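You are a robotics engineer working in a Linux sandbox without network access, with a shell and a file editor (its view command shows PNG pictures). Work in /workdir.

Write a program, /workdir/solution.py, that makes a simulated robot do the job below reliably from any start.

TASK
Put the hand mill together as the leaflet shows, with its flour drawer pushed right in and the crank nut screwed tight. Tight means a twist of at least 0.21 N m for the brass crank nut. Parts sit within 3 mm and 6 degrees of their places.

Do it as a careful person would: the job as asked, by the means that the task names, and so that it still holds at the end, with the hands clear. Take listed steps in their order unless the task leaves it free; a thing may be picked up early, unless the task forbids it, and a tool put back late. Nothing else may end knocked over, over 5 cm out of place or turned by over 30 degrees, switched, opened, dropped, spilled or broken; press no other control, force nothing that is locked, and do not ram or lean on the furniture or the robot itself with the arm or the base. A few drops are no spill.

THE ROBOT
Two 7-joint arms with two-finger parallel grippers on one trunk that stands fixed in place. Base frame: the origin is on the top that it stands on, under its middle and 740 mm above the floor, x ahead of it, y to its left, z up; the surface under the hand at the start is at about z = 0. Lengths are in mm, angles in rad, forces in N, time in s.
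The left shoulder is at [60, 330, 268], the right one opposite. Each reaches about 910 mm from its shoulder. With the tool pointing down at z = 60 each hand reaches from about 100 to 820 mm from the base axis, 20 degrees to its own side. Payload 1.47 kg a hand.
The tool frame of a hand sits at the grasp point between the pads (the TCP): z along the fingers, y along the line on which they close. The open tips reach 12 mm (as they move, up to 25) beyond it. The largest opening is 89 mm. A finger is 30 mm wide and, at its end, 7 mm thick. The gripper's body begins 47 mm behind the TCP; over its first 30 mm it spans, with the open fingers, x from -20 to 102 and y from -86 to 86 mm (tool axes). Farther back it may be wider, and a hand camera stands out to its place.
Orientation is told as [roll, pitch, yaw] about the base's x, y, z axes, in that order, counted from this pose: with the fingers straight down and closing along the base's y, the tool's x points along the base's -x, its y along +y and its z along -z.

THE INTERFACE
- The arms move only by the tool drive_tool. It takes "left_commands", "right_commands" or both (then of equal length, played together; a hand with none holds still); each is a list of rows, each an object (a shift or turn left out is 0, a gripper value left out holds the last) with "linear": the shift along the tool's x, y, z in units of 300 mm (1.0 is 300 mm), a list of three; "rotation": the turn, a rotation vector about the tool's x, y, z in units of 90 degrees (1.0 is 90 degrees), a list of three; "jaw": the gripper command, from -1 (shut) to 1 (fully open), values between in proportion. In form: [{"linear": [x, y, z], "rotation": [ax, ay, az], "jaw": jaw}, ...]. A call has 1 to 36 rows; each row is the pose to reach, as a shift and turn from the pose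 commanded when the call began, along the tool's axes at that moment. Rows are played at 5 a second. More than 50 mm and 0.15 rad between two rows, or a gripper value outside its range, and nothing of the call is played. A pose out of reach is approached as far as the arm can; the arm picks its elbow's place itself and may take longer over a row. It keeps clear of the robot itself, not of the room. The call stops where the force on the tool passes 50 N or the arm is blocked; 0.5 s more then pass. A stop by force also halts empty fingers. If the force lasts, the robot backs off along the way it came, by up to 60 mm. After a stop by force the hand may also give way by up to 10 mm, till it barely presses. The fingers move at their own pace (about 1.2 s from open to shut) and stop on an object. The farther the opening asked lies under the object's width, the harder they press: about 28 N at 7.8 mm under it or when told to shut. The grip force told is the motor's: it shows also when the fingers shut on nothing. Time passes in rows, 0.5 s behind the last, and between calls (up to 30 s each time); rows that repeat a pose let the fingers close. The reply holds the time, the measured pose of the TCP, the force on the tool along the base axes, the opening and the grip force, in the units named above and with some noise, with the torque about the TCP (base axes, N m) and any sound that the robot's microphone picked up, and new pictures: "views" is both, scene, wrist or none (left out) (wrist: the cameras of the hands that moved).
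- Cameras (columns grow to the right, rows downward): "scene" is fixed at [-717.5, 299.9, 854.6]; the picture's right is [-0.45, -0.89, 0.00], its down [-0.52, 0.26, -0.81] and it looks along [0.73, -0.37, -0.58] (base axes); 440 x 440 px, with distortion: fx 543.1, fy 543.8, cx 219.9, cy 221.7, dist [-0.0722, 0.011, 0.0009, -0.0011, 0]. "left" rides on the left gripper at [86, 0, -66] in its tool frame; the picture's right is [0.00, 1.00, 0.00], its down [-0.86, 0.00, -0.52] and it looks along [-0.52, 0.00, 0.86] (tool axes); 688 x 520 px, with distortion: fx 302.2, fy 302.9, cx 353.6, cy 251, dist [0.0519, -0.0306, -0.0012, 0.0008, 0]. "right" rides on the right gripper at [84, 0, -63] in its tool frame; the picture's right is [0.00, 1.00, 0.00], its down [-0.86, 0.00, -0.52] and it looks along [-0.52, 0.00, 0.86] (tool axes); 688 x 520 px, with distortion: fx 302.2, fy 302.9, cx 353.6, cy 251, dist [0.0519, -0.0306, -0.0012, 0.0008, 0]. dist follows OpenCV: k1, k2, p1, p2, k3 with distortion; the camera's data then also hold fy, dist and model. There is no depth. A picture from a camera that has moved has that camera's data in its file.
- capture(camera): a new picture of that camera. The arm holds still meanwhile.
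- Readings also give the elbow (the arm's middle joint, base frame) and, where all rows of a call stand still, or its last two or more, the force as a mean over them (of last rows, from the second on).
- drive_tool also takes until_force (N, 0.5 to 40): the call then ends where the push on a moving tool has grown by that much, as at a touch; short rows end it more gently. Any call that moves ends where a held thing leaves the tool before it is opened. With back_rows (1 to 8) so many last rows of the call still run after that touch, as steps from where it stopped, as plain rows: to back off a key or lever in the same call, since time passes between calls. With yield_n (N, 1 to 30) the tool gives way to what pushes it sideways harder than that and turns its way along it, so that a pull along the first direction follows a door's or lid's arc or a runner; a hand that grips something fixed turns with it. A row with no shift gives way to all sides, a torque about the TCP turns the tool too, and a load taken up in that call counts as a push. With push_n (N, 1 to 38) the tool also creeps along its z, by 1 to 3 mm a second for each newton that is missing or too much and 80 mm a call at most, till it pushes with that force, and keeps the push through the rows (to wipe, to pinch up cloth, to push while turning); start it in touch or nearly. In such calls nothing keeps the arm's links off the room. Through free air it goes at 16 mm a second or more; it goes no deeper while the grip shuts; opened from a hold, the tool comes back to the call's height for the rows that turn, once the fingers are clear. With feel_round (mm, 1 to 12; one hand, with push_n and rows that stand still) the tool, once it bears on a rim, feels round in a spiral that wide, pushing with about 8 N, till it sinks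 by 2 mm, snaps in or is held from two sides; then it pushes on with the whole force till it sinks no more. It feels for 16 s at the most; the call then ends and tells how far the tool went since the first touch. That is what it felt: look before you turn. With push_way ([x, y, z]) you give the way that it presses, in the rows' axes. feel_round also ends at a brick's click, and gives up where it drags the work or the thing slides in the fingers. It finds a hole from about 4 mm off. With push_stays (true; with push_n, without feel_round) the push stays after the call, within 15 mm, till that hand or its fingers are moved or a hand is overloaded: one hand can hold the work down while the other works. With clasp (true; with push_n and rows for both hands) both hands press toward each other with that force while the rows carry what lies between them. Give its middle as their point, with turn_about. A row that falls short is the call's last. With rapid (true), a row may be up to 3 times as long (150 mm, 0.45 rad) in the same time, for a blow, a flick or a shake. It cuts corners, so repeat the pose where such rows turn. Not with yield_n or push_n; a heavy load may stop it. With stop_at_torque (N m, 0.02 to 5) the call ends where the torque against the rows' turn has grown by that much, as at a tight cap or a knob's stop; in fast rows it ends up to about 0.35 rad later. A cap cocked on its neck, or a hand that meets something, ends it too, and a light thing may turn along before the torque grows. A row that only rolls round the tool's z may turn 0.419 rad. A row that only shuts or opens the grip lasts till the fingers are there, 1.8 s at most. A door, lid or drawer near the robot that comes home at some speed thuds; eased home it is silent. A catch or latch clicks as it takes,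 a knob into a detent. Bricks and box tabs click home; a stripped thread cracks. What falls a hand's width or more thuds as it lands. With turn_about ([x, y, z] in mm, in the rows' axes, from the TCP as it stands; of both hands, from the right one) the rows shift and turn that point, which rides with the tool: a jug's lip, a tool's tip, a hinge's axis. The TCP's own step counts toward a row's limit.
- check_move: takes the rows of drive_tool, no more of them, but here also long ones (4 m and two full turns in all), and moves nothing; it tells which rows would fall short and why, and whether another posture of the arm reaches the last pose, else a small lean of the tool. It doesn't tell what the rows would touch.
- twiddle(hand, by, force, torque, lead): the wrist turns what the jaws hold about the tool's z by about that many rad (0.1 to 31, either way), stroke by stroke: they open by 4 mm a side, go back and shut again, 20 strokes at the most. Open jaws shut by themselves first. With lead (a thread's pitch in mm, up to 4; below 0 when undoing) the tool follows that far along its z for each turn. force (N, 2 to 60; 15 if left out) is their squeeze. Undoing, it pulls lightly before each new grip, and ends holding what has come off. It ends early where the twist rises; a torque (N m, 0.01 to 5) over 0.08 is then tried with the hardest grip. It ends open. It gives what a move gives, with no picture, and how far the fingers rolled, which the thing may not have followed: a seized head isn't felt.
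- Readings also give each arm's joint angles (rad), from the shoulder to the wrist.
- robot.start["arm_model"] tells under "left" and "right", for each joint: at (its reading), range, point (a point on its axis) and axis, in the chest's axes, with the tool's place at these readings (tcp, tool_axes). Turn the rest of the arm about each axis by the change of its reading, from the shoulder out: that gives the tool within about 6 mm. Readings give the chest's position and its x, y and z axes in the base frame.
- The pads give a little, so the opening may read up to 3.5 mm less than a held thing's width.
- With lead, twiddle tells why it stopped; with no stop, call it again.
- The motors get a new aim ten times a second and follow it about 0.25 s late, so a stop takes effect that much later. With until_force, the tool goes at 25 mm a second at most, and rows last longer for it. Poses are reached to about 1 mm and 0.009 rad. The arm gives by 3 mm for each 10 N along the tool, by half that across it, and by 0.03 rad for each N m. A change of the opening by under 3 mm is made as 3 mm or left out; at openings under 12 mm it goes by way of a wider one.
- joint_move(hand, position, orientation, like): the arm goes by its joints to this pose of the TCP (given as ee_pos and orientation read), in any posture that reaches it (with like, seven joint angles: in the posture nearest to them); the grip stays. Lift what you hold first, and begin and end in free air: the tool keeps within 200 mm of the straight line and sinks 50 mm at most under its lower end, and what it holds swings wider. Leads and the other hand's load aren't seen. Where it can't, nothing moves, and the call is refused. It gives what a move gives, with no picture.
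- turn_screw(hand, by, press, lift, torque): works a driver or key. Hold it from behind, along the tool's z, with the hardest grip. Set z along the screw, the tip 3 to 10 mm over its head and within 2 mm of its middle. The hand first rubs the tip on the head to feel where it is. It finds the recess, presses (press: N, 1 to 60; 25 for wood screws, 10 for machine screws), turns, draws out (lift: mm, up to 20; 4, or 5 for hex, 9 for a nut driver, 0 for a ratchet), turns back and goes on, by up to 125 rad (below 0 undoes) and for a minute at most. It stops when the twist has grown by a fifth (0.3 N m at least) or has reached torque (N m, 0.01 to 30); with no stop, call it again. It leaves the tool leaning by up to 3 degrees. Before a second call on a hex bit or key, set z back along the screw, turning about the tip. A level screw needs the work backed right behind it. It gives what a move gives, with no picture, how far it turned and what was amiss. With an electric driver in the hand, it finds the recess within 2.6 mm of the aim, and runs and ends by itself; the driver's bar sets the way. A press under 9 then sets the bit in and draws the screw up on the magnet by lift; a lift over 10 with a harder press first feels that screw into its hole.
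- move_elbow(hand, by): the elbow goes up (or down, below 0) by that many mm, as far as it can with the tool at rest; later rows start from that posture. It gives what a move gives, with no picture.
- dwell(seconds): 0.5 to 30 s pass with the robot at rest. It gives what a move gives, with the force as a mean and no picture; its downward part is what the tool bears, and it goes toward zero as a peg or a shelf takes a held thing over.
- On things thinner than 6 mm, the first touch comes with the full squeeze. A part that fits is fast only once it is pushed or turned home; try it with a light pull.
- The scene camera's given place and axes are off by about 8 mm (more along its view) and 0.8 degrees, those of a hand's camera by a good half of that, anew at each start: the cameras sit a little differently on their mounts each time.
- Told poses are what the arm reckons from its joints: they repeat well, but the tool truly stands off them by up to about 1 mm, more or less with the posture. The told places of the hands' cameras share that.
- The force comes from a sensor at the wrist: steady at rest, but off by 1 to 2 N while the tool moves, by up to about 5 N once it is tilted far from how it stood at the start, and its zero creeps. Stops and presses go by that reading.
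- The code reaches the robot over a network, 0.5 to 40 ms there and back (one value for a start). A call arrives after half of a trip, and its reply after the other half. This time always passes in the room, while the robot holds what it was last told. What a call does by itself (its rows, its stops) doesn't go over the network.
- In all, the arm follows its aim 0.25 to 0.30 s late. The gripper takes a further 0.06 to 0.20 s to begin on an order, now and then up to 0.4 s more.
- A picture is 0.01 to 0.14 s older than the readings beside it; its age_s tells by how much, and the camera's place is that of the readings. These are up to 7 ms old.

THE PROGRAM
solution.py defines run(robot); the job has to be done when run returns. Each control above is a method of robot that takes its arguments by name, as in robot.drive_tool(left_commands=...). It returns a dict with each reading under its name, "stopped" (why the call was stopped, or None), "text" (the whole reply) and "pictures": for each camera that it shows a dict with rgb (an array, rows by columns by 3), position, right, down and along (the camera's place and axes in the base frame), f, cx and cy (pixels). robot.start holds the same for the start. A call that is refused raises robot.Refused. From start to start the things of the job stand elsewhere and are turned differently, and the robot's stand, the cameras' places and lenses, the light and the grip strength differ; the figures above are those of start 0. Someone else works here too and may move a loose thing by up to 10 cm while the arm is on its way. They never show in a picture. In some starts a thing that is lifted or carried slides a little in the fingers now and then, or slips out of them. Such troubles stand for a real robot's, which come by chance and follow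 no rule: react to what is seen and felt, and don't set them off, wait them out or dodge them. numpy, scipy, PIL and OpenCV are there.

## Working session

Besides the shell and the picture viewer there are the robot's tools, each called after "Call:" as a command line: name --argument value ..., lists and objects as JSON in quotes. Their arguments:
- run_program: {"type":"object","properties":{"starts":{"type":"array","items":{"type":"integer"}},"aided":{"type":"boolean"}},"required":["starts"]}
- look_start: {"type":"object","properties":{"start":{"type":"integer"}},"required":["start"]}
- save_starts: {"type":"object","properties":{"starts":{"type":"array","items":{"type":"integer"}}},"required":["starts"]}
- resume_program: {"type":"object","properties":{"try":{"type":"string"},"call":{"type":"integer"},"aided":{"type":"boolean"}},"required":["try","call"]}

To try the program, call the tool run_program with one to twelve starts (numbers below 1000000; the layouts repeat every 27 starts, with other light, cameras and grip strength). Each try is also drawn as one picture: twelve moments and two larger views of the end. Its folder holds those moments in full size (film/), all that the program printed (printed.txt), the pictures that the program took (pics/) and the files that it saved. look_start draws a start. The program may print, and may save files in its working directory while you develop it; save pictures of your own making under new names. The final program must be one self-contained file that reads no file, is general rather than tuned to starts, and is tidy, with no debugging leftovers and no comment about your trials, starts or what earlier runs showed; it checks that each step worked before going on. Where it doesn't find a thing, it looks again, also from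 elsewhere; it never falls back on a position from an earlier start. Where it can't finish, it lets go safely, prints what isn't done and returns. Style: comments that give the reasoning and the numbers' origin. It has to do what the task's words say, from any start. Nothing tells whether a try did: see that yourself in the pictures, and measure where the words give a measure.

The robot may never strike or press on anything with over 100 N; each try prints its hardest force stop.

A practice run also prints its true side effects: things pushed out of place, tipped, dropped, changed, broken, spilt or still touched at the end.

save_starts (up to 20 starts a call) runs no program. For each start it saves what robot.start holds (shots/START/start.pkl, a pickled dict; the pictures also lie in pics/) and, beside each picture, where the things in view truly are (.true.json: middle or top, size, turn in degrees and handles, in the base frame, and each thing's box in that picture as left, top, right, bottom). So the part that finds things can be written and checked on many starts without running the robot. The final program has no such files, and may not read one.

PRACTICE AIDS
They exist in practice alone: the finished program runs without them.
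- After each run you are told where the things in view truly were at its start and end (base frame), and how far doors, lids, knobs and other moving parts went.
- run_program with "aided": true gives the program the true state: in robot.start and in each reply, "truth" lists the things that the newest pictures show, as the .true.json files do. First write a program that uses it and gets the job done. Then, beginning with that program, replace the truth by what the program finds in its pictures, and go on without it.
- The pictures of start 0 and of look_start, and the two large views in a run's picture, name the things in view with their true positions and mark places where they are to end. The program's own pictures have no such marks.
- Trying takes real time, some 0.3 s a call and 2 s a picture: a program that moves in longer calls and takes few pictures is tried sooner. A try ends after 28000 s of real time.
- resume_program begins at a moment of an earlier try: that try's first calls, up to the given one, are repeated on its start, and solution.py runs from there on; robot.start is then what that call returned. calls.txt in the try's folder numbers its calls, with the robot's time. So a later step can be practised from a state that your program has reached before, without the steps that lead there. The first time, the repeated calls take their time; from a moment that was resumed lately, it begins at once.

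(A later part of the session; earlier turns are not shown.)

```bash
cd /workdir; ls; ls dev dev/src
```

```text
dev
pics
runs
shots
solution.py
start0
dev:
common.py
e1.py
e2.py
e3.py
e4.py
k0.py
kin0.py
lay.py
lay.txt
lay0.png
lay1.png
mont.py
plot.py
rect.py
scenes0.png
scenes1.png
scenes2.png
sph.py
sph2.py
src
t_wall.py
tri.py
v.png
v2.png
xlib.py

dev/src:
00_head.py
10_kin.py
30_view.py
40_move.py
```

```bash
cd /workdir; cat dev/src/00_head.py dev/src/10_kin.py
```

```text
"""Puts the hand mill together as its leaflet shows.

Lengths are in mm, angles in rad, forces in N; a pose is a 4 x 4 matrix in the base frame.
"""
import cv2
import numpy as np
from scipy.sparse.csgraph import dijkstra
from scipy.spatial import ConvexHull
from scipy.spatial.distance import cdist
from scipy.spatial.transform import Rotation


class Trouble(Exception):
    """A step did not work out; the text says what was seen or felt."""


class Slipped(Trouble):
    """The part is no longer in the hand."""


# ---------------------------------------------------------------------------------------------
# Poses and solids
# ---------------------------------------------------------------------------------------------

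def axis_turn(angle, i, j):
    """Rotation matrices that turn axis i toward axis j."""
    angle = np.asarray(angle, float)
    turn = np.zeros(angle.shape + (3, 3))
    turn[..., 3 - i - j, 3 - i - j] = 1
    turn[..., i, i] = turn[..., j, j] = np.cos(angle)
    turn[..., j, i] = np.sin(angle)
    turn[..., i, j] = -np.sin(angle)
    return turn


def rot_z(angle):
    return axis_turn(angle, 0, 1)


def rot_y(angle):
    return axis_turn(angle, 2, 0)


def wrap(angle, period=2 * np.pi):
    return (angle + period / 2) % period - period / 2


def pose_of(place=(0, 0, 0), turn=np.eye(3)):
    pose = np.eye(4)
    pose[:3, :3], pose[:3, 3] = turn, place
    return pose


def upright(x=0.0, y=0.0, z=0.0, yaw=0.0):
    return pose_of((x, y, z), rot_z(yaw))


def raised(pose, by):
    return upright(z=by) @ pose


def inverse(pose):
    return pose_of(-pose[:3, :3].T @ pose[:3, 3], pose[:3, :3].T)


def carried(pose, points):
    return points @ pose[:3, :3].T + pose[:3, 3]


def small_move(six):
    """The pose made of a shift and a rotation vector."""
    return pose_of(six[:3], Rotation.from_rotvec(six[3:]).as_matrix())


def six_of(pose):
    return np.r_[pose[:3, 3], Rotation.from_matrix(pose[:3, :3]).as_rotvec()]


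def yaw_of(pose):
    return np.arctan2(pose[1, 0] - pose[0, 1], pose[0, 0] + pose[1, 1])


def tilt_of(pose):
    return np.arccos(min(1.0, abs(pose[2, 2])))


def apart(a, b):
    return np.linalg.norm(a[:3, 3] - b[:3, 3])


# The tool's axes at orientation [0, 0, 0]: fingers down, closing along y.
DOWN = pose_of(turn=np.diag([-1.0, 1.0, -1.0]))


def block(x0, x1, y0, y1, z0, z1):
    """A solid is its pose and (half length, half width, half height, radius of its corners)."""
    return (upright((x0 + x1) / 2, (y0 + y1) / 2, (z0 + z1) / 2),
            np.array([(x1 - x0) / 2, (y1 - y0) / 2, (z1 - z0) / 2, 0.0]))


def drum(radius, z0, z1, x=0.0, y=0.0):
    return upright(x, y, (z0 + z1) / 2), np.array([0.0, 0.0, (z1 - z0) / 2, radius])


def placed(pose, solids):
    return [(pose @ own, size) for own, size in solids]


class Solids:
    """Solids stacked in arrays, for testing many points or rays at once."""

    def __init__(self, solids):
        poses = np.array([pose for pose, _ in solids])
        self.size = np.array([size for _, size in solids], np.float32)
        self.axes = poses[:, :3, :3].transpose(1, 2, 0).reshape(3, -1).astype(np.float32)
        self.offset = np.einsum("mi,mij->jm", poses[:, :3, 3], poses[:, :3, :3]).astype(np.float32)

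    def local(self, points):
        """x, y and z of each point in each solid's own axes."""
        flat = points.reshape(-1, 3).astype(np.float32) @ self.axes
        return np.moveaxis(flat.reshape(points.shape[:-1] + self.offset.shape) - self.offset, -2, 0)

    def outside_outline(self, x, y):
        u, v = np.abs(x) - self.size[:, 0], np.abs(y) - self.size[:, 1]
        return self.box_distance(u, v) - self.size[:, 3]

    @staticmethod
    def box_distance(u, v):
        a, b = np.maximum(u, 0), np.maximum(v, 0)
        return np.sqrt(a * a + b * b) + np.minimum(np.maximum(u, v), 0)

    def distance(self, points):
        x, y, z = self.local(points)
        return self.box_distance(self.outside_outline(x, y), np.abs(z) - self.size[:, 2])

    def hide(self, points, eye):
        """Which points lie behind a solid. The first 3 mm of a ray are left out, so that a
        solid does not hide its own edges; the rest has to miss each outline by 0.3 mm."""
        way = eye - points
        way /= np.linalg.norm(way, axis=1, keepdims=True)
        start = self.local(points + 3 * way)
        step = self.local(eye)[:, None] - start
        with np.errstate(divide="ignore", invalid="ignore"):
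            ends = (np.array([-1, 1])[:, None, None] * self.size[:, 2] - start[2]) / step[2]
            nearest = -(start[:2] * step[:2]).sum(0) / (step[:2] ** 2).sum(0)
        first, last = np.maximum(ends.min(0), 0), np.minimum(ends.max(0), 1)
        # Only the stretch of the ray near the solid needs testing.
        span = (self.size[:, :2].sum(1) + 1) / np.maximum(np.hypot(step[0], step[1]), 1)
        along = np.clip(nearest + np.linspace(-1, 1, 21)[:, None, None] * span, first, last)
        gap = self.outside_outline(start[0] + along * step[0], start[1] + along * step[1]).min(0)
        return ((first < last) & (gap < 0.3)).any(1)


# ---------------------------------------------------------------------------------------------
# The arms' build
# ---------------------------------------------------------------------------------------------
# From robot.start["arm_model"] with all joints turned to zero: the arm then points straight up,
# its joints turn about z, y, z, y, z, y, z, and the left arm is the right one's mirror image.
# Joint angles in this file count the right arm's way for both.
UPPER_ARM = np.array([52.5, 0.0, 293.0])
FOREARM = np.array([-77.5, 0.0, 342.5])
WRIST_TO_TCP = np.array([-76.0, 0.0, 246.8])
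FLANGE_TO_TOOL = np.diag([-1.0, -1.0, 1.0])
STRETCHED = np.arctan2(52.5, 293.0) + np.arctan2(77.5, 342.5)  # the elbow's angle at full reach


def beads(link, start, end, radius, count):
    """A row of spheres (link, x, y, z, radius) in a link's axes."""
    return [(link, *centre, radius) for centre in np.linspace(start, end, count)]


# The links as spheres, fitted to their outlines in pictures. The housings of elbow and wrist
# are covered on both sides.
LINKS = np.array(
    beads(0, (0, 0, -235), (0, 0, -85), 52, 5) + beads(0, (0, -10, -45), (0, -15, 0), 53, 2)
    + beads(1, (0, 72, 0), (0, 72, 135), 52, 4) + beads(1, (0, 10, 140), (0, 0, 190), 50, 2)
    + beads(2, (-52, 0, -60), (-45, -55, -45), 50, 2) + beads(2, (0, -60, 0), (0, 0, 0), 50, 2)
    + beads(3, (0, 60, 0), (-77, 60, 100), 48, 3) + beads(3, (-77, 10, 120), (-77, 0, 175), 46, 2)
    + beads(4, (0, 0, -125), (0, 0, -70), 43, 2) + beads(4, (0, -35, -10), (0, 35, -10), 45, 2)
    + beads(5, (-35, 0, 0), (-76, 0, -5), 47, 2) + beads(5, (-76, 0, 40), (-76, 0, 80), 43, 2))

# The mast between the arms, triangulated from pictures: foot, bracket, leaning pole and head.
MAST = [drum(52, 0, 60), block(-105, 68, -32, 32, 60, 122), block(-200, -80, -65, 65, 770, 890),
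        (pose_of((-88, 0, 430), rot_y(-0.253)), drum(26, -345, 345)[1])]


def finger_reach(opening):
    """How far the tips stand beyond the TCP: they swing on 55 mm links, 12 when open, 25 at most."""
    return np.sqrt(55.0 ** 2 - (opening / 2 - 8.9) ** 2) - 30.0


def hand_spheres(opening):
    """Fingers, knuckles, body, plug, cable box and camera as (x, y, z, radius) in tool axes."""
    tip, pad = finger_reach(opening), opening / 2
    half = [(x, pad + 3.5, tip - 4, 4) for x in (-11, -4, 4, 11)]
    half += [(x, pad + 6.5, tip - back, 7) for x in (-9, 0, 9) for back in (14, 27, 40)]
    half += [(0, pad + 14, tip - 58, 15), (0, pad + 30, tip - 77, 15), (0, pad / 2 + 40, -80, 14)]
    half += [(0, 12, -70, 23), (0, 34, -70, 23), (0, 24, -100, 30), (0, 18, -135, 35),
             (0, 42, -165, 14)]
    middle = [(87, 0, -71, 21), (92, 0, -88, 21), (68, 0, -103, 11), (48, 0, -119, 11),
              (-38, 0, -98, 22), (-38, 0, -114, 22)]
    return np.array(half + [(x, -y, z, r) for x, y, z, r in half] + middle, float)


class Build:
    """One arm's kinematics."""

    def __init__(self, name, start):
        model = start["arm_model"][name]
        self.name = name
        self.shoulder = np.add(start["chest position"], model["point"][0])
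        self.mirror = np.sign(model["axis"][0][2])
        self.signs = np.array([self.mirror, 1] * 3 + [self.mirror])
        self.low, self.high = np.sort(np.array(model["range"]) * self.signs[:, None], axis=1).T

    def frames(self, q):
        """Origins and axes of the seven links, the last one being the tool's."""
        axes, turn = [], np.eye(3)
        for joint in range(7):
            turn = turn @ (rot_y if joint % 2 else rot_z)(q[..., joint])
            axes.append(turn)
        axes[6] = axes[6] @ FLANGE_TO_TOOL
        shoulder = self.shoulder + 0 * q[..., :3]
        elbow = shoulder + axes[2] @ UPPER_ARM
        wrist = elbow + axes[3] @ FOREARM
        tcp = wrist + axes[5] @ WRIST_TO_TCP
        return (np.stack([shoulder, shoulder, elbow, elbow, wrist, wrist, tcp], -2),
                np.stack(axes, -3))

    def tool_at(self, q):
        origins, axes = self.frames(q)
        return pose_of(origins[6], axes[6])

    def spheres(self, q, hand):
        """Centres and radii of the links' spheres, followed by those of the hand."""
        origins, axes = self.frames(q)
        link = np.r_[LINKS[:, 0].astype(int), np.full(len(hand), 6)]
        own = np.r_[LINKS[:, 1:4] * [1, self.mirror, 1], hand[:, :3]]
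        centres = origins[..., link, :] + np.einsum("...nij,nj->...ni", axes[..., link, :, :], own)
        return centres, np.r_[LINKS[:, 4], hand[:, 3]]

    def postures(self, tool):
        """All postures that reach a pose, for a fine row of angles of the last joint.

        That angle fixes the wrist; its distance from the shoulder fixes the elbow's angle; the
        forearm has to stand square to the sixth axis (two ways); the shoulder follows (two ways).
        """
        q7 = np.linspace(self.low[6], self.high[6], 161)
        link6 = tool[:3, :3] @ FLANGE_TO_TOOL @ rot_z(-q7)
        x6, z6 = link6[..., 0], link6[..., 2]
        span = tool[:3, 3] - link6 @ WRIST_TO_TCP - self.shoulder
        upper, fore = np.linalg.norm(UPPER_ARM), np.linalg.norm(FOREARM)
        bend = ((span ** 2).sum(1) - upper ** 2 - fore ** 2) / (2 * upper * fore)
        q4 = STRETCHED + np.arccos(np.clip(bend, -1, 1))
        span4 = rot_y(-q4) @ UPPER_ARM + FOREARM
        a, b = (span * z6).sum(1), -(span * x6).sum(1)
        lean = span4[:, 2] / np.hypot(a, b)
        found = []
        for side in (1, -1):
            q6 = wrap(np.arctan2(b, a) + side * np.arccos(np.clip(lean, -1, 1)))
            cos6, sin6 = np.cos(q6)[:, None], np.sin(q6)[:, None]
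            z4, x5 = z6 * cos6 - x6 * sin6, z6 * sin6 + x6 * cos6
            x4 = (span - span4[:, 2:] * z4) / span4[:, :1]
            y4 = np.cross(z4, x4)
            q5 = np.arctan2((x5 * y4).sum(1), (x5 * x4).sum(1))
            link3 = np.stack([x4, y4, z4], -1) @ rot_y(-q4)
            for flip in (1, -1):
                q = np.stack([np.arctan2(flip * link3[:, 1, 2], flip * link3[:, 0, 2]),
                              flip * np.arccos(np.clip(link3[:, 2, 2], -1, 1)),
                              np.arctan2(flip * link3[:, 2, 1], -flip * link3[:, 2, 0]),
                              q4, q5, q6, q7], -1)
                found.append(q[(np.abs(bend) < 1) & (np.abs(lean) < 1)])
        q = np.concatenate(found)
        return q[(self.room_to_limits(q).min(1) > 0.08) & (q[:, 3] > STRETCHED + 0.12)]

    def room_to_limits(self, q):
        return np.minimum(q - self.low, self.high - q)

    def strain(self, q):
        """How awkward postures are: joints near their ends, the elbow swung out of the upright
        plane, the wrist bent backward, or the arm near a posture where it loses a direction."""
        ends = (np.maximum(0.45 - self.room_to_limits(q), 0) ** 2).sum(-1)
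        swung = 0.25 * q[..., 2] ** 2 + 0.15 * np.minimum(np.abs(q[..., 4]), 2) ** 2
        singular = (np.maximum(0.4 - np.abs(q[..., 5]), 0) ** 2
                    + np.maximum(STRETCHED + 0.5 - q[..., 3], 0) ** 2)
        return 20 * ends + swung + 15 * singular + 2.0 * (q[..., 5] < 0) + 0.02 * q[..., 6] ** 2
```

```bash
cd /workdir; cat dev/src/30_view.py dev/src/40_move.py; cat dev/common.py dev/mont.py
```

```text
# ---------------------------------------------------------------------------------------------
# Pictures
# ---------------------------------------------------------------------------------------------

class View:
    """One picture, with its camera and with the robot's own parts that stand in it."""

    def __init__(self, picture, mount, robot_spheres):
        """mount: the camera's error (shift, rotation vector), shared by all its pictures."""
        self.rgb = np.asarray(picture["rgb"], np.float32)
        axes = np.array([picture["right"], picture["down"], picture["along"]]).T
        self.told = pose_of(picture["position"], Rotation.from_matrix(axes).as_matrix())
        self.mount = mount
        self.focal = np.array([picture["f"], picture.get("fy", picture["f"])])
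        self.middle = np.array([picture["cx"], picture["cy"]])
        self.distortion = picture.get("dist", np.zeros(5))
        self.robot_spheres = robot_spheres
        self.draw_robot()
        red, green, blue = cv2.split(cv2.GaussianBlur(self.rgb, (0, 0), 1.0))
        # The table is the only large thing in the room that is blue-green.
        self.table = ((green > 1.15 * red + 3) & (blue > red + 2) & (green > 0.9 * blue)
                      & (green > 25))

    @property
    def pose(self):
        return self.told @ small_move(self.mount)

    def pixels_of(self, local):
        """Pixels of points in the camera's axes; far off the picture for those out of sight."""
        depth = np.maximum(local[..., 2], 1e-3)
        x, y = local[..., 0] / depth, local[..., 1] / depth
        r2 = x * x + y * y
        k1, k2, p1, p2, k3 = self.distortion
        gain = 1 + r2 * (k1 + r2 * (k2 + r2 * k3))
        bent = np.stack([x * gain + 2 * p1 * x * y + p2 * (r2 + 2 * x * x),
                         y * gain + p1 * (r2 + 2 * y * y) + 2 * p2 * x * y], -1)
        # Beyond the picture's corners (r2 = 2.1) the lens's polynomial folds back.
        return np.where(r2[..., None] < 2.3, bent * self.focal + self.middle, -1000.0)

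    def project(self, points):
        return self.pixels_of(carried(inverse(self.pose), points))

    @staticmethod
    def sample(image, pixels, outside=0):
        grid = pixels.reshape(len(pixels), -1, 2).astype(np.float32)
        values = cv2.remap(image, grid, None, cv2.INTER_LINEAR, borderValue=outside)
        return values.reshape(pixels.shape[:-1] + image.shape[2:])

    def draw_robot(self):
        """For each pixel, how far the robot's own parts let the camera see."""
        self.sight = np.full(self.rgb.shape[:2], 1e4, np.float32)
        centres, radii = self.robot_spheres
        local = carried(inverse(self.pose), centres)
        distance = np.linalg.norm(local, axis=1)
        angles = np.linspace(0, 2 * np.pi, 14, endpoint=False)[:, None]
        for k in np.argsort(-distance):
            radius = radii[k] + 2.5
            if local[k, 2] > 10 and distance[k] > radius + 25:
                u = np.cross(local[k], [0.01, 1, 0])
                v = np.cross(local[k], u)
                rim = np.cos(angles) * u / np.linalg.norm(u) + np.sin(angles) * v / np.linalg.norm(v)
                rim = local[k] + rim * radius / np.sqrt(1 - (radius / distance[k]) ** 2)
                pixels = rim[:, :2] / np.maximum(rim[:, 2:], 5) * self.focal + self.middle
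                cv2.fillConvexPoly(self.sight, cv2.convexHull(pixels.round().astype(np.int32)),
                                   float(distance[k] - radius))
        cv2.rectangle(self.sight, (0, 0), (self.rgb.shape[1] - 1, self.rgb.shape[0] - 1), 0, 7)

    def shows(self, points, pixels):
        """Which points lie in the picture and not behind the robot."""
        nearest = self.sample(self.sight, np.round(pixels))
        return nearest > np.linalg.norm(points - self.pose[:3, 3], axis=-1)


def grid_points(xs, ys, z):
    return np.stack(np.broadcast_arrays(xs[:, None], ys, float(z)), -1)


def find_walls(views, known_free):
    """Lines (nx, ny, d) ahead of the robot beyond which a wall may stand.

    The wall stands behind the table, so no wall lies in the convex hull of all the table that
    was seen and of the places where the arms were.
    """
    xs, ys = np.arange(-300, 1300, 6.0), np.arange(-1200, 1200, 6.0)
    points = grid_points(xs, ys, 0)
    table = np.zeros(points.shape[:2], np.uint8)
    for view in views:
        # At a flat angle a small error of the camera moves a point far.
        eye = view.pose[:3, 3]
        steep = np.linalg.norm(points - eye, axis=-1) < 2.2 * eye[2]
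        table |= steep & (view.sample(np.float32(view.table), view.project(points)) > 0.9)
    table = cv2.morphologyEx(table, cv2.MORPH_OPEN, np.ones((7, 7), np.uint8))
    # Gaps that things and arms leave are bridged; stray green in the room is left out.
    _, patches = cv2.connectedComponents(cv2.dilate(table, np.ones((13, 13), np.uint8)))
    main = np.bincount(patches[table > 0], minlength=1).argmax()
    lines = ConvexHull(np.r_[points[(table > 0) & (patches == main), :2], known_free]).equations
    return lines[lines[:, 0] > 0.3]


# ---------------------------------------------------------------------------------------------
# Keeping clear, and moving
# ---------------------------------------------------------------------------------------------
OPEN = 88.8  # the largest opening
TRAVEL_SLACK = 15.0  # kept on top of all margins while an arm goes by its joints
SWEEP = np.array([450, 450, 300, 350, 150, 200, 60.0])  # roughly, mm of arm moved per rad


def outline_points(solids):
    """Points round the foot and the top of solids: enough to tell whether they would touch."""
    points = []
    for pose, (a, b, half_height, radius) in solids:
        if radius:
            angles = np.linspace(0, 2 * np.pi, 10 if radius > 15 else 4, endpoint=False)
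            rim = radius * np.c_[np.cos(angles), np.sin(angles)]
        else:
            rim = [(x, y) for x in np.linspace(-a, a, 2 + int(a / 12))
                   for y in np.linspace(-b, b, 2 + int(b / 12)) if abs(x) == a or abs(y) == b]
        points += [carried(pose, np.array([(x, y, z) for x, y in rim]))
                   for z in (-half_height, half_height)]
    return np.concatenate(points)


class Clearance:
    """Tells the slack of one arm: its least distance from anything, less the margin for it.

    The margins follow the models' accuracy: fingers and things are known to a millimetre or two,
    the links' spheres to about 10 mm, the wall to about 15 mm.
    """

    def __init__(self, arm, opening, load=(), skip=(), load_skip=None):
        """load: solids that the hand holds, in tool axes. skip: things left out. load_skip: things
        that the load is meant to meet; given this, it may meet the table, too."""
        self.arm = arm
        room = arm.room
        hand = hand_spheres(opening)
        points = outline_points(load) if load else np.zeros((0, 3))
        self.hand = np.r_[hand, np.c_[points, np.zeros(len(points))]]
        self.radius = np.r_[LINKS[:, 4], self.hand[:, 3]]
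        self.grown = self.radius + np.select([self.radius > 40, self.radius > 10], [10, 3], 0.5)
        is_load = self.radius == 0
        self.on_table = np.where(is_load & (load_skip is not None), -np.inf, self.grown)
        solids, margins, names = list(MAST), [6.0] * len(MAST), ["mast"] * len(MAST)
        for name, thing in room.things.items():
            if name not in skip and thing.pose is not None and not thing.held:
                solids += placed(thing.pose, thing.solids)
                margins += [thing.margin] * len(thing.solids)
                names += [name] * len(thing.solids)
        self.solids = Solids(solids)
        self.allowance = (self.grown[:, None] + margins).astype(np.float32)
        self.allowance[np.ix_(is_load, np.isin(names, list(load_skip or ())))] = -np.inf
        other = room.other(arm)
        self.other, self.other_radius = other.spheres(other.q, hand_spheres(other.opening))
        self.walls = room.walls
        link = np.r_[LINKS[:, 0], np.full(len(self.hand), 6)]
        self.moving = np.arange(len(link)) >= 5  # the first five spheres are the fixed pedestal
        big = (self.radius > 10) | is_load | (np.arange(len(link)) % 4 == 0)
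        self.own_pairs = [(np.flatnonzero(big & (link >= 4)), np.flatnonzero(link <= 1)),
                          (np.flatnonzero(big & (link == 6)), np.flatnonzero(np.isin(link, (2, 3))))]

    def surroundings(self, centres, which):
        """The slack of the chosen spheres toward all but the arm itself."""
        slack = (self.solids.distance(centres) - self.allowance[which]).min(-1)
        slack = np.minimum(slack, centres[..., 2] - self.on_table[which])
        if len(self.walls):
            to_wall = -(centres[..., :2] @ self.walls[:, :2].T + self.walls[:, 2]).max(-1)
            slack = np.minimum(slack, to_wall - self.grown[which] - 15)
        to_other = (cdist(centres.reshape(-1, 3), self.other) - self.other_radius).min(1)
        return np.minimum(slack, to_other.reshape(slack.shape) - self.grown[which] - 8).min(-1)

    def of_hand(self, tools):
        centres = np.array([carried(tool, self.hand[:, :3]) for tool in tools])
        return self.surroundings(centres, slice(len(LINKS), None))

    def of_postures(self, q):
        centres, _ = self.arm.spheres(q, self.hand)
        slack = self.surroundings(centres[:, self.moving], self.moving)
        for far, near in self.own_pairs:
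            gaps = np.linalg.norm(centres[:, far, None] - centres[:, None, near], axis=-1)
            gaps -= self.radius[far, None] + self.radius[near] + 6
            slack = np.minimum(slack, gaps.min((1, 2)))
        return slack

    def best_posture(self, tools):
        """(cost, posture) to begin with for going straight through the poses, or None.

        In straight moves the arm changes its joints as little as it can, so each posture is
        followed by the nearest one at the next pose.
        """
        steps = [tools[0]]
        for goal in tools[1:]:
            steps += between(steps[-1], goal, 35, 0.3)
        if self.of_hand(steps).min() < 0:
            return None
        trail = []
        for tool in steps:
            options = self.arm.postures(tool)
            if not len(options):
                return None
            trail.append(options[cdist(trail[-1], options).argmin(1)] if trail else options)
        trail = np.stack(trail, 1)
        trail = trail[np.abs(np.diff(trail, axis=1)).max((1, 2), initial=0) < 0.45]
        cost = self.arm.strain(trail).max(1, initial=0)
        order = np.argsort(cost)
        for first in range(0, len(order), 24):
            batch = order[first:first + 24:2]
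            slack = self.of_postures(trail[batch].reshape(-1, 7)).reshape(len(batch), -1).min(1)
            if slack.max() >= 0:
                total = np.where(slack >= 0, cost[batch] + 4 / (slack + 2).clip(2, 20), np.inf)
                return total.min(), trail[batch[total.argmin()], 0]
        return None

    def path(self, start, goal):
        """Postures between which the arm can go by its joints, or None.

        Shortest path over a set of way points; a leg is tested only once a path wants it.
        """
        ends = np.array([start, goal])
        end_slack = self.of_postures(ends)

        def spare(q):
            # The slack asked for tapers toward the ends, which may lie close to things.
            near = cdist(q * SWEEP, ends * SWEEP)
            asked = np.minimum((end_slack - 0.5 + 0.05 * near).min(1), TRAVEL_SLACK)
            return self.of_postures(q) - asked

        def leg_cost(a, b):
            q = np.linspace(a, b, 3 + int(np.abs((b - a) * SWEEP).sum() / 25))
            if spare(q[2::5]).min() < 0 or spare(q).min() < 0:
                return np.inf
            # A load is best carried upright.
            tilt = np.arccos(-self.arm.frames(q)[1][:, 6, 2, 2].clip(-1, 1)).max()
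            return 2500 * max(0.0, tilt - 0.25) if (self.radius == 0).any() else 0.0

        if leg_cost(start, goal) == 0:
            return [start, goal]
        nodes = self.arm.way_points(start, goal)
        nodes = np.r_[ends, nodes[spare(nodes) > 0]]
        length = cdist(nodes * SWEEP, nodes * SWEEP)
        cost, tested = length + length ** 2 / 3000 + 60, set()
        for _ in range(500):
            total, before = dijkstra(cost, indices=0, return_predecessors=True)
            if not np.isfinite(total[1]):
                break
            route = [1]
            while route[0]:
                route.insert(0, before[route[0]])
            legs = [leg for leg in zip(route, route[1:]) if leg not in tested]
            if not legs:
                return list(nodes[route])
            for a, b in legs:
                tested |= {(a, b), (b, a)}
                cost[a, b] = cost[b, a] = cost[a, b] + leg_cost(nodes[a], nodes[b])
        return None


def between(start, goal, step, turn):
    """Evenly spaced poses on the straight way from start to goal, without start."""
    six = six_of(inverse(start) @ goal)
    count = int(max(np.linalg.norm(six[:3]) / step, np.linalg.norm(six[3:]) / turn)) + 1
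    return [start @ small_move(six * k / count) for k in range(1, count + 1)]


class Arm(Build):
    """One arm with its hand: readings and moves."""

    def __init__(self, name, robot, room):
        super().__init__(name, robot.start)
        self.robot, self.room = robot, room
        self.random = np.random.default_rng(1)
        self.load = None  # the thing in the hand
        self.read(robot.start)
        self.aim = self.tool  # the commanded pose, from which rows count

    def read(self, reply):
        turn = Rotation.from_euler("xyz", reply[self.name + "_orientation"]).as_matrix()
        self.tool = pose_of(reply[self.name + "_ee_pos"], turn) @ DOWN
        self.q = np.array(reply[self.name + "_joint angles"]) * self.signs
        self.opening = reply[self.name + "_grip_width"]
        self.force = np.array(reply[self.name + "_contact_force"])
        self.moment = np.array(reply[self.name + "_moment"])

    def call(self, control, aim, **arguments):
        """Runs a control that is meant to leave the commanded pose at aim."""
        reply = getattr(self.robot, control)(**arguments)
        for arm in self.room.arms:
            arm.read(reply)
        # Readings scatter by 0.5 mm about the commanded pose, so the aim is the better guess of
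        # it, unless the call ended elsewhere.
        off = six_of(inverse(aim) @ self.tool)
        went_there = np.linalg.norm(off[:3]) < 2.5 and np.linalg.norm(off[3:]) < 0.02
        self.aim = aim if went_there and not reply["stopped"] else self.tool
        if reply["stopped"] and "held thing left" in reply["stopped"]:
            raise Slipped("the part slipped out of the fingers")
        return reply

    def play(self, poses, opening=None, **options):
        rows = []
        for pose in poses:
            six = six_of(inverse(self.aim) @ pose)
            rows.append({"linear": (six[:3] / 300).tolist(),
                         "rotation": (six[3:] / (np.pi / 2)).tolist()})
            if opening is not None:
                rows[-1]["jaw"] = float(np.clip(2 * opening / OPEN - 1, -1, 1))
        return self.call("drive_tool", poses[-1], **{self.name + "_commands": rows}, **options)

    def straight(self, goal, step=25, **options):
        """Goes straight to a pose at step mm a row. Tells whether it got there unstopped."""
        poses = between(self.aim, goal, step, 0.12)
        for first in range(0, len(poses), 36):
            if self.play(poses[first:first + 36], **options)["stopped"]:
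                return False
        return True

    def go(self, goal, step=25):
        """A straight move through free air."""
        if not self.straight(goal, step) or apart(self.tool, goal) > 4:
            raise Trouble(f"the {self.name} hand was held up on its way")

    def grip(self, opening):
        self.play([self.aim], opening)

    def clearance(self):
        """For the arm as it is now."""
        load = placed(self.load.in_hand, self.load.solids) if self.load else ()
        return Clearance(self, self.opening, load)

    def way_points(self, start, goal):
        """Postures to travel by: above both ends, and scattered over the arm's reach."""
        found = []
        for end in (start, goal):
            for height in (30, 70, 120, 180, 250):
                options = self.postures(raised(self.tool_at(end), height))
                found += list(options[np.argsort(cdist([end], options)[0])[:1]])
        while len(found) < 170:
            place = self.random.uniform([-150, -650, -100], [650, 650, 170]) + self.shoulder
            options = self.postures(upright(*place, self.random.uniform(0, 7)) @ DOWN)
            if len(options):
                # Mostly easy postures, but some like those at the ends, should these be odd.
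                like = (start, goal, None, None)[len(found) % 4]
                cost = (self.strain(options * [1, 1, 1, 1, 1, 1, 0]) if like is None
                        else cdist([like[:6]], options[:, :6])[0])
                q = options[cost.argmin()]
                share = np.linalg.norm((q - [start, goal])[:, :6] * SWEEP[:6], axis=1) + 1
                q[6] = (start[6] * share[1] + goal[6] * share[0]) / share.sum()
                q[6] = np.clip(q[6] + self.random.normal(0, 0.4), -2.8, 2.8)
                found.append(q)
        return np.array(found)

    def travel(self, goal):
        """Goes to a posture by the joints, round all that is known to be in the way."""
        for _ in range(4):
            route = self.clearance().path(self.q, goal)
            if route and all(self.leg(a, b) for a, b in zip(route, route[1:])):
                return
        raise Trouble(f"the {self.name} arm found no free way")

    def leg(self, start, goal):
        """joint_move takes another posture where the tool would stray 200 mm from the straight
        line or sink by 50 mm, so a leg is halved till it keeps well within that."""
        q = np.linspace(start, goal, 9)
        places = self.frames(q)[0][:, 6]
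        stray = np.linalg.norm(places - np.linspace(places[0], places[-1], 9), axis=1).max()
        sink = places[[0, -1], 2].min() - places[:, 2].min()
        if stray > 80 or sink > 20 or np.abs(goal - start)[:6].max() > 1.2:
            return self.leg(start, q[4]) and self.leg(q[4], goal)
        tool = self.tool_at(goal)
        angles = Rotation.from_matrix((tool @ DOWN)[:3, :3]).as_euler("xyz")
        try:
            reply = self.call("joint_move", tool, hand=self.name, position=tool[:3, 3].tolist(),
                              orientation=angles.tolist(), like=(goal * self.signs).tolist())
        except self.robot.Refused:
            return False
        if reply["stopped"]:
            raise Trouble(f"the {self.name} arm met something on its way")
        return np.abs(self.q - goal).max() < 0.3
import sys,glob,pickle,json,time,os; sys.path.insert(0,'/workdir/dev')
exec(''.join(open(f).read() for f in sorted(glob.glob('/workdir/dev/src/*.py'))))
from mont import mont
np.set_printoptions(suppress=True,linewidth=200,precision=2)
class FakeRobot:
    def __init__(s,start): s.start=start
def truth_of(s):
    T={}
    for c in ('scene','left','right'):
        for t in json.load(open(f'/workdir/shots/{s%27}/pics/000_{c}.true.json'))['things']: T[t['name']]=t
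    return T
import sys,cv2,numpy as np
def mont(ims,cols,out,labels=None):
    h=max(i.shape[0] for i in ims);w=max(i.shape[1] for i in ims)
    rows=(len(ims)+cols-1)//cols
    M=np.zeros((rows*h,cols*w,3),np.uint8)
    for k,i in enumerate(ims):
        M[k//cols*h:k//cols*h+i.shape[0],k%cols*w:k%cols*w+i.shape[1]]=i
        if labels: cv2.putText(M,str(labels[k]),(k%cols*w+3,k//cols*h+14),0,0.45,(0,255,255),1)
    cv2.imwrite(out,M)
if __name__=='__main__':
    cols=int(sys.argv[1]); sc=float(sys.argv[2]); crop=eval(sys.argv[3]); fs=sys.argv[4:]
    ims=[cv2.imread(f) for f in fs]
    if crop: ims=[i[crop[1]:crop[3],crop[0]:crop[2]] for i in ims]
    ims=[cv2.resize(i,None,fx=sc,fy=sc,interpolation=cv2.INTER_CUBIC if sc>1 else cv2.INTER_AREA) for i in ims]
    mont(ims,cols,'/workdir/dev/v.png',[f.split('/')[-1][:-4] for f in fs])
```

View /workdir/start0/pics/000_scene.png

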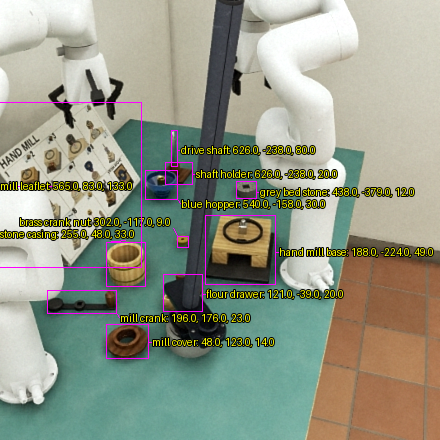

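```bash
cd /workdir; ls runs; ls runs/005_start4 runs/006_start4 | head -80; head -50 dev/lay.txt; cat shots/0/pics/000_right.true.json | head -60
```

```text
002_start1
004_start4
005_start4
006_start4
007_start14
008_start21
runs/005_start4:
calls.txt
cap_001_leaf.pkl
cap_001_leaf.png
cap_002_leaf.pkl
cap_002_leaf.png
cap_003_leaf.pkl
cap_003_leaf.png
cap_004_leaf.pkl
cap_004_leaf.png
cap_005_leaf.pkl
cap_005_leaf.png
cap_006_leaf.pkl
cap_006_leaf.png
cap_007_leaf.pkl
cap_007_leaf.png
film
film.png
pics
printed.txt
solution.py

runs/006_start4:
calls.txt
cap_001_flourdrawer.pkl
cap_001_flourdrawer.png
cap_002_flourdrawer.pkl
cap_002_flourdrawer.png
cap_003_flourdrawer.pkl
cap_003_flourdrawer.png
cap_004_flourdrawer.pkl
cap_004_flourdrawer.png
cap_005_millbase.pkl
cap_005_millbase.png
cap_006_millbase.pkl
cap_006_millbase.png
cap_007_millbase.pkl
cap_007_millbase.png
cap_008_millbase.pkl
cap_008_millbase.png
cap_009_millbase.pkl
cap_009_millbase.png
cap_010_cranknut.pkl
cap_010_cranknut.png
cap_011_cranknut.pkl
cap_011_cranknut.png
cap_012_cranknut.pkl
cap_012_cranknut.png
cap_013_cranknut.pkl
cap_013_cranknut.png
cap_014_runnerstone.pkl
cap_014_runnerstone.png
cap_015_runnerstone.pkl
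cap_015_runnerstone.png
cap_016_runnerstone.pkl
cap_016_runnerstone.png
cap_017_runnerstone.pkl
cap_017_runnerstone.png
cap_018_bedstone.pkl
cap_018_bedstone.png
cap_019_bedstone.pkl
cap_019_bedstone.png
cap_020_bedstone.pkl
cap_020_bedstone.png
cap_021_bedstone.pkl
cap_021_bedstone.png
cap_022_bluehopper.pkl
cap_022_bluehopper.png
cap_023_bluehopper.pkl
cap_023_bluehopper.png
cap_024_bluehopper.pkl
cap_024_bluehopper.png
cap_025_bluehopper.pkl
cap_025_bluehopper.png
cap_026_driveshaft.pkl
cap_026_driveshaft.png
cap_027_driveshaft.pkl
cap_027_driveshaft.png
cap_028_driveshaft.pkl
cap_028_driveshaft.png
0 L [461.5, 33.3, 319.6] R [453.8, -401.5, 317.8] cam [-717.5  299.9  854.6] 543.1 (440, 440, 3) (520, 688, 3) 302.2 302.2 sh [60.0, 330.0, 0.0] [0.1, 0.1, 268.2]
     hand mill base [188.0, -224.0, 49.0] [150.0, 190.0, 98.0] -126.0 0
     flour drawer [121.0, -39.0, 20.0] [62.0, 100.0, 40.0] 40.0 0
     grey bed stone [438.0, -379.0, 12.0] [57.0, 57.0, 24.0] 70.0 0
     beige runner stone [271.0, -491.0, 20.0] [58.0, 58.0, 40.0] -160.0 0
     stone casing [255.0, 48.0, 33.0] [83.0, 83.0, 66.0] 15.0 0
     mill cover [48.0, 123.0, 14.0] [82.0, 82.0, 27.0] -52.0 0
     blue hopper [540.0, -158.0, 30.0] [86.0, 86.0, 60.0] -41.0 0
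     drive shaft [626.0, -238.0, 80.0] [14.0, 14.0, 144.0] -46.0 0
     mill crank [196.0, 176.0, 23.0] [155.0, 36.0, 46.0] -118.0 0
     brass crank nut [302.0, -117.0, 9.0] [29.0, 29.0, 17.0] -77.0 0
     mill leaflet [565.0, 83.0, 133.0] [420.0, 193.0, 265.0] -44.0 0
     shaft holder [626.0, -238.0, 20.0] [80.0, 80.0, 40.0] -46.0 0
1 L [450.1, 455.0, 289.3] R [462.8, 15.6, 353.1] cam [-549.3 -186.1 1001.2] 543.1 (440, 440, 3) (520, 688, 3) 302.2 302.2 sh [60.0, 330.0, 0.0] [-0.1, 0.3, 268.0]
     hand mill base [430.0, 124.0, 49.0] [150.0, 190.0, 98.0] 52.0 0
     flour drawer [301.0, 328.0, 20.0] [62.0, 100.0, 40.0] -159.0 0
     grey bed stone [357.0, -47.0, 12.0] [57.0, 57.0, 24.0] -70.0 0
     stone casing [598.0, 230.0, 33.0] [83.0, 83.0, 66.0] 165.0 0
     mill cover [478.0, 356.0, 14.0] [82.0, 82.0, 27.0] -85.0 0
     blue hopper [198.0, 106.0, 30.0] [86.0, 86.0, 60.0] 66.0 0
     drive shaft [134.0, -204.0, 80.0] [14.0, 14.0, 144.0] -138.0 0
     mill crank [599.0, 434.0, 23.0] [155.0, 36.0, 46.0] -64.0 0
     brass crank nut [251.0, -110.0, 9.0] [29.0, 29.0, 17.0] 88.0 0
     mill leaflet [570.0, -88.0, 133.0] [420.0, 193.0, 265.0] -133.0 0
2 L [462.0, -21.3, 314.9] R [209.8, -701.2, 311.2] cam [ 643.  -963.5  675.5] 339.0 (440, 440, 3) (520, 688, 3) 302.2 302.2 sh [60.0, 330.0, 0.0] [0.1, -0.2, 267.9]
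     hand mill base [291.0, -352.0, 49.0] [150.0, 190.0, 98.0] -21.0 0
     flour drawer [332.0, -118.0, 20.0] [62.0, 100.0, 40.0] 40.0 0
     grey bed stone [522.0, -375.0, 12.0] [57.0, 57.0, 24.0] 47.0 0
     beige runner stone [429.0, -99.0, 20.0] [58.0, 58.0, 40.0] 130.0 0
     stone casing [381.0, 11.0, 33.0] [83.0, 83.0, 66.0] -62.0 0
     mill cover [137.0, -67.0, 14.0] [82.0, 82.0, 27.0] -28.0 0
     blue hopper [482.0, -252.0, 30.0] [86.0, 86.0, 60.0] 116.0 0
     drive shaft [649.0, -240.0, 80.0] [14.0, 14.0, 144.0] -22.0 0
     mill crank [360.0, 200.0, 23.0] [155.0, 36.0, 46.0] -88.0 0
     brass crank nut [637.0, -358.0, 9.0] [29.0, 29.0, 17.0] -39.0 0
     mill leaflet [674.0, -21.0, 133.0] [420.0, 193.0, 265.0] -47.0 0
     shaft holder [649.0, -240.0, 20.0] [80.0, 80.0, 40.0] -22.0 0
3 L [463.2, -0.9, 334.9] R [368.8, -279.3, 325.8] cam [ 725.  -817.1  659.4] 359.9 (440, 440, 3) (520, 688, 3) 302.2 302.2 sh [60.0, 330.0, 0.0] [0.2, -0.1, 267.9]
     hand mill base [447.0, -132.0, 49.0] [150.0, 190.0, 98.0] -135.0 0
     flour drawer [137.0, -83.0, 20.0] [62.0, 100.0, 40.0] -50.0 0
     grey bed stone [424.0, -434.0, 12.0] [57.0, 57.0, 24.0] 27.0 0
     beige runner stone [332.0, -374.0, 20.0] [58.0, 58.0, 40.0] 31.0 0
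     stone casing [336.0, 171.0, 33.0] [83.0, 83.0, 66.0] 153.0 0
     mill cover [234.0, -252.0, 14.0] [82.0, 82.0, 27.0] -101.0 0
     blue hopper [387.0, -268.0, 30.0] [86.0, 86.0, 60.0] -129.0 0
     drive shaft [590.0, -253.0, 80.0] [14.0, 14.0, 144.0] -67.0 0
     mill crank [241.0, 88.0, 23.0] [155.0, 36.0, 46.0] 138.0 0
     brass crank nut [571.0, -422.0, 9.0] [29.0, 29.0, 17.0] 105.0 0
     mill leaflet [617.0, 18.0, 133.0] [420.0, 193.0, 265.0] -38.0 0
     shaft holder [590.0, -253.0, 20.0] [80.0, 80.0, 40.0] -67.0 0
{"time_s": 0.0, "things": [{"name": "hand mill base", "centre": [188.0, -224.0, 49.0], "size": [150.0, 190.0, 98.0], "yaw": -126.0, "tilt": 0, "foot_top_z": [0.0, 98.0], "box": [498, -51, 591, -1]}, {"name": "flour drawer", "centre": [121.0, -39.0, 20.0], "size": [62.0, 100.0, 40.0], "yaw": 40.0, "tilt": 0, "foot_top_z": [0.0, 40.0]}, {"name": "grey bed stone", "centre": [438.0, -379.0, 12.0], "size": [57.0, 57.0, 24.0], "yaw": 70.0, "tilt": 0, "foot_top_z": [0.0, 24.0], "box": [350, 114, 400, 169]}, {"name": "beige runner stone", "centre": [271.0, -491.0, 20.0], "size": [58.0, 58.0, 40.0], "yaw": -160.0, "tilt": 0, "foot_top_z": [0.0, 40.0], "box": [221, -51, 292, -7]}, {"name": "stone casing", "centre": [255.0, 48.0, 33.0], "size": [83.0, 83.0, 66.0], "yaw": 15.0, "tilt": 0, "foot_top_z": [0.0, 66.0]}, {"name": "mill cover", "centre": [48.0, 123.0, 14.0], "size": [82.0, 82.0, 27.0], "yaw": -52.0, "tilt": 0, "foot_top_z": [0.0, 27.0]}, {"name": "blue hopper", "centre": [540.0, -158.0, 30.0], "size": [86.0, 86.0, 60.0], "yaw": -41.0, "tilt": 0, "foot_top_z": [0.0, 60.0], "box": [511, 195, 594, 265]}, {"name": "drive shaft", "centre": [626.0, -238.0, 80.0], "size": [14.0, 14.0, 144.0], "yaw": -46.0, "tilt": 0, "foot_top_z": [8.0, 152.0], "box": [464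, 277, 492, 313]}, {"name": "mill crank", "centre": [196.0, 176.0, 23.0], "size": [155.0, 36.0, 46.0], "yaw": -118.0, "tilt": 0, "foot_top_z": [0.0, 46.0]}, {"name": "brass crank nut", "centre": [302.0, -117.0, 9.0], "size": [29.0, 29.0, 17.0], "yaw": -77.0, "tilt": 0, "foot_top_z": [0.0, 17.0], "box": [627, -29, 671, 15]}, {"name": "mill leaflet", "centre": [565.0, 83.0, 133.0], "size": [420.0, 193.0, 265.0], "yaw": -44.0, "tilt": 0, "foot_top_z": [0.0, 265.0], "box": [529, 134, 744, 518]}, {"name": "shaft holder", "centre": [626.0, -238.0, 20.0], "size": [80.0, 80.0, 40.0], "yaw": -46.0, "tilt": 0, "foot_top_z": [0.0, 40.0], "box": [426, 234, 500, 297]}]}
```

```bash
cd /workdir; python3 dev/mont.py 3 0.9 None runs/005_start4/cap_00[2-7]_leaf.png; cp dev/v.png dev/v2.png; python3 dev/mont.py 3 0.9 None runs/006_start4/cap_00[4-9]*.png
```

```text
(no output)
```

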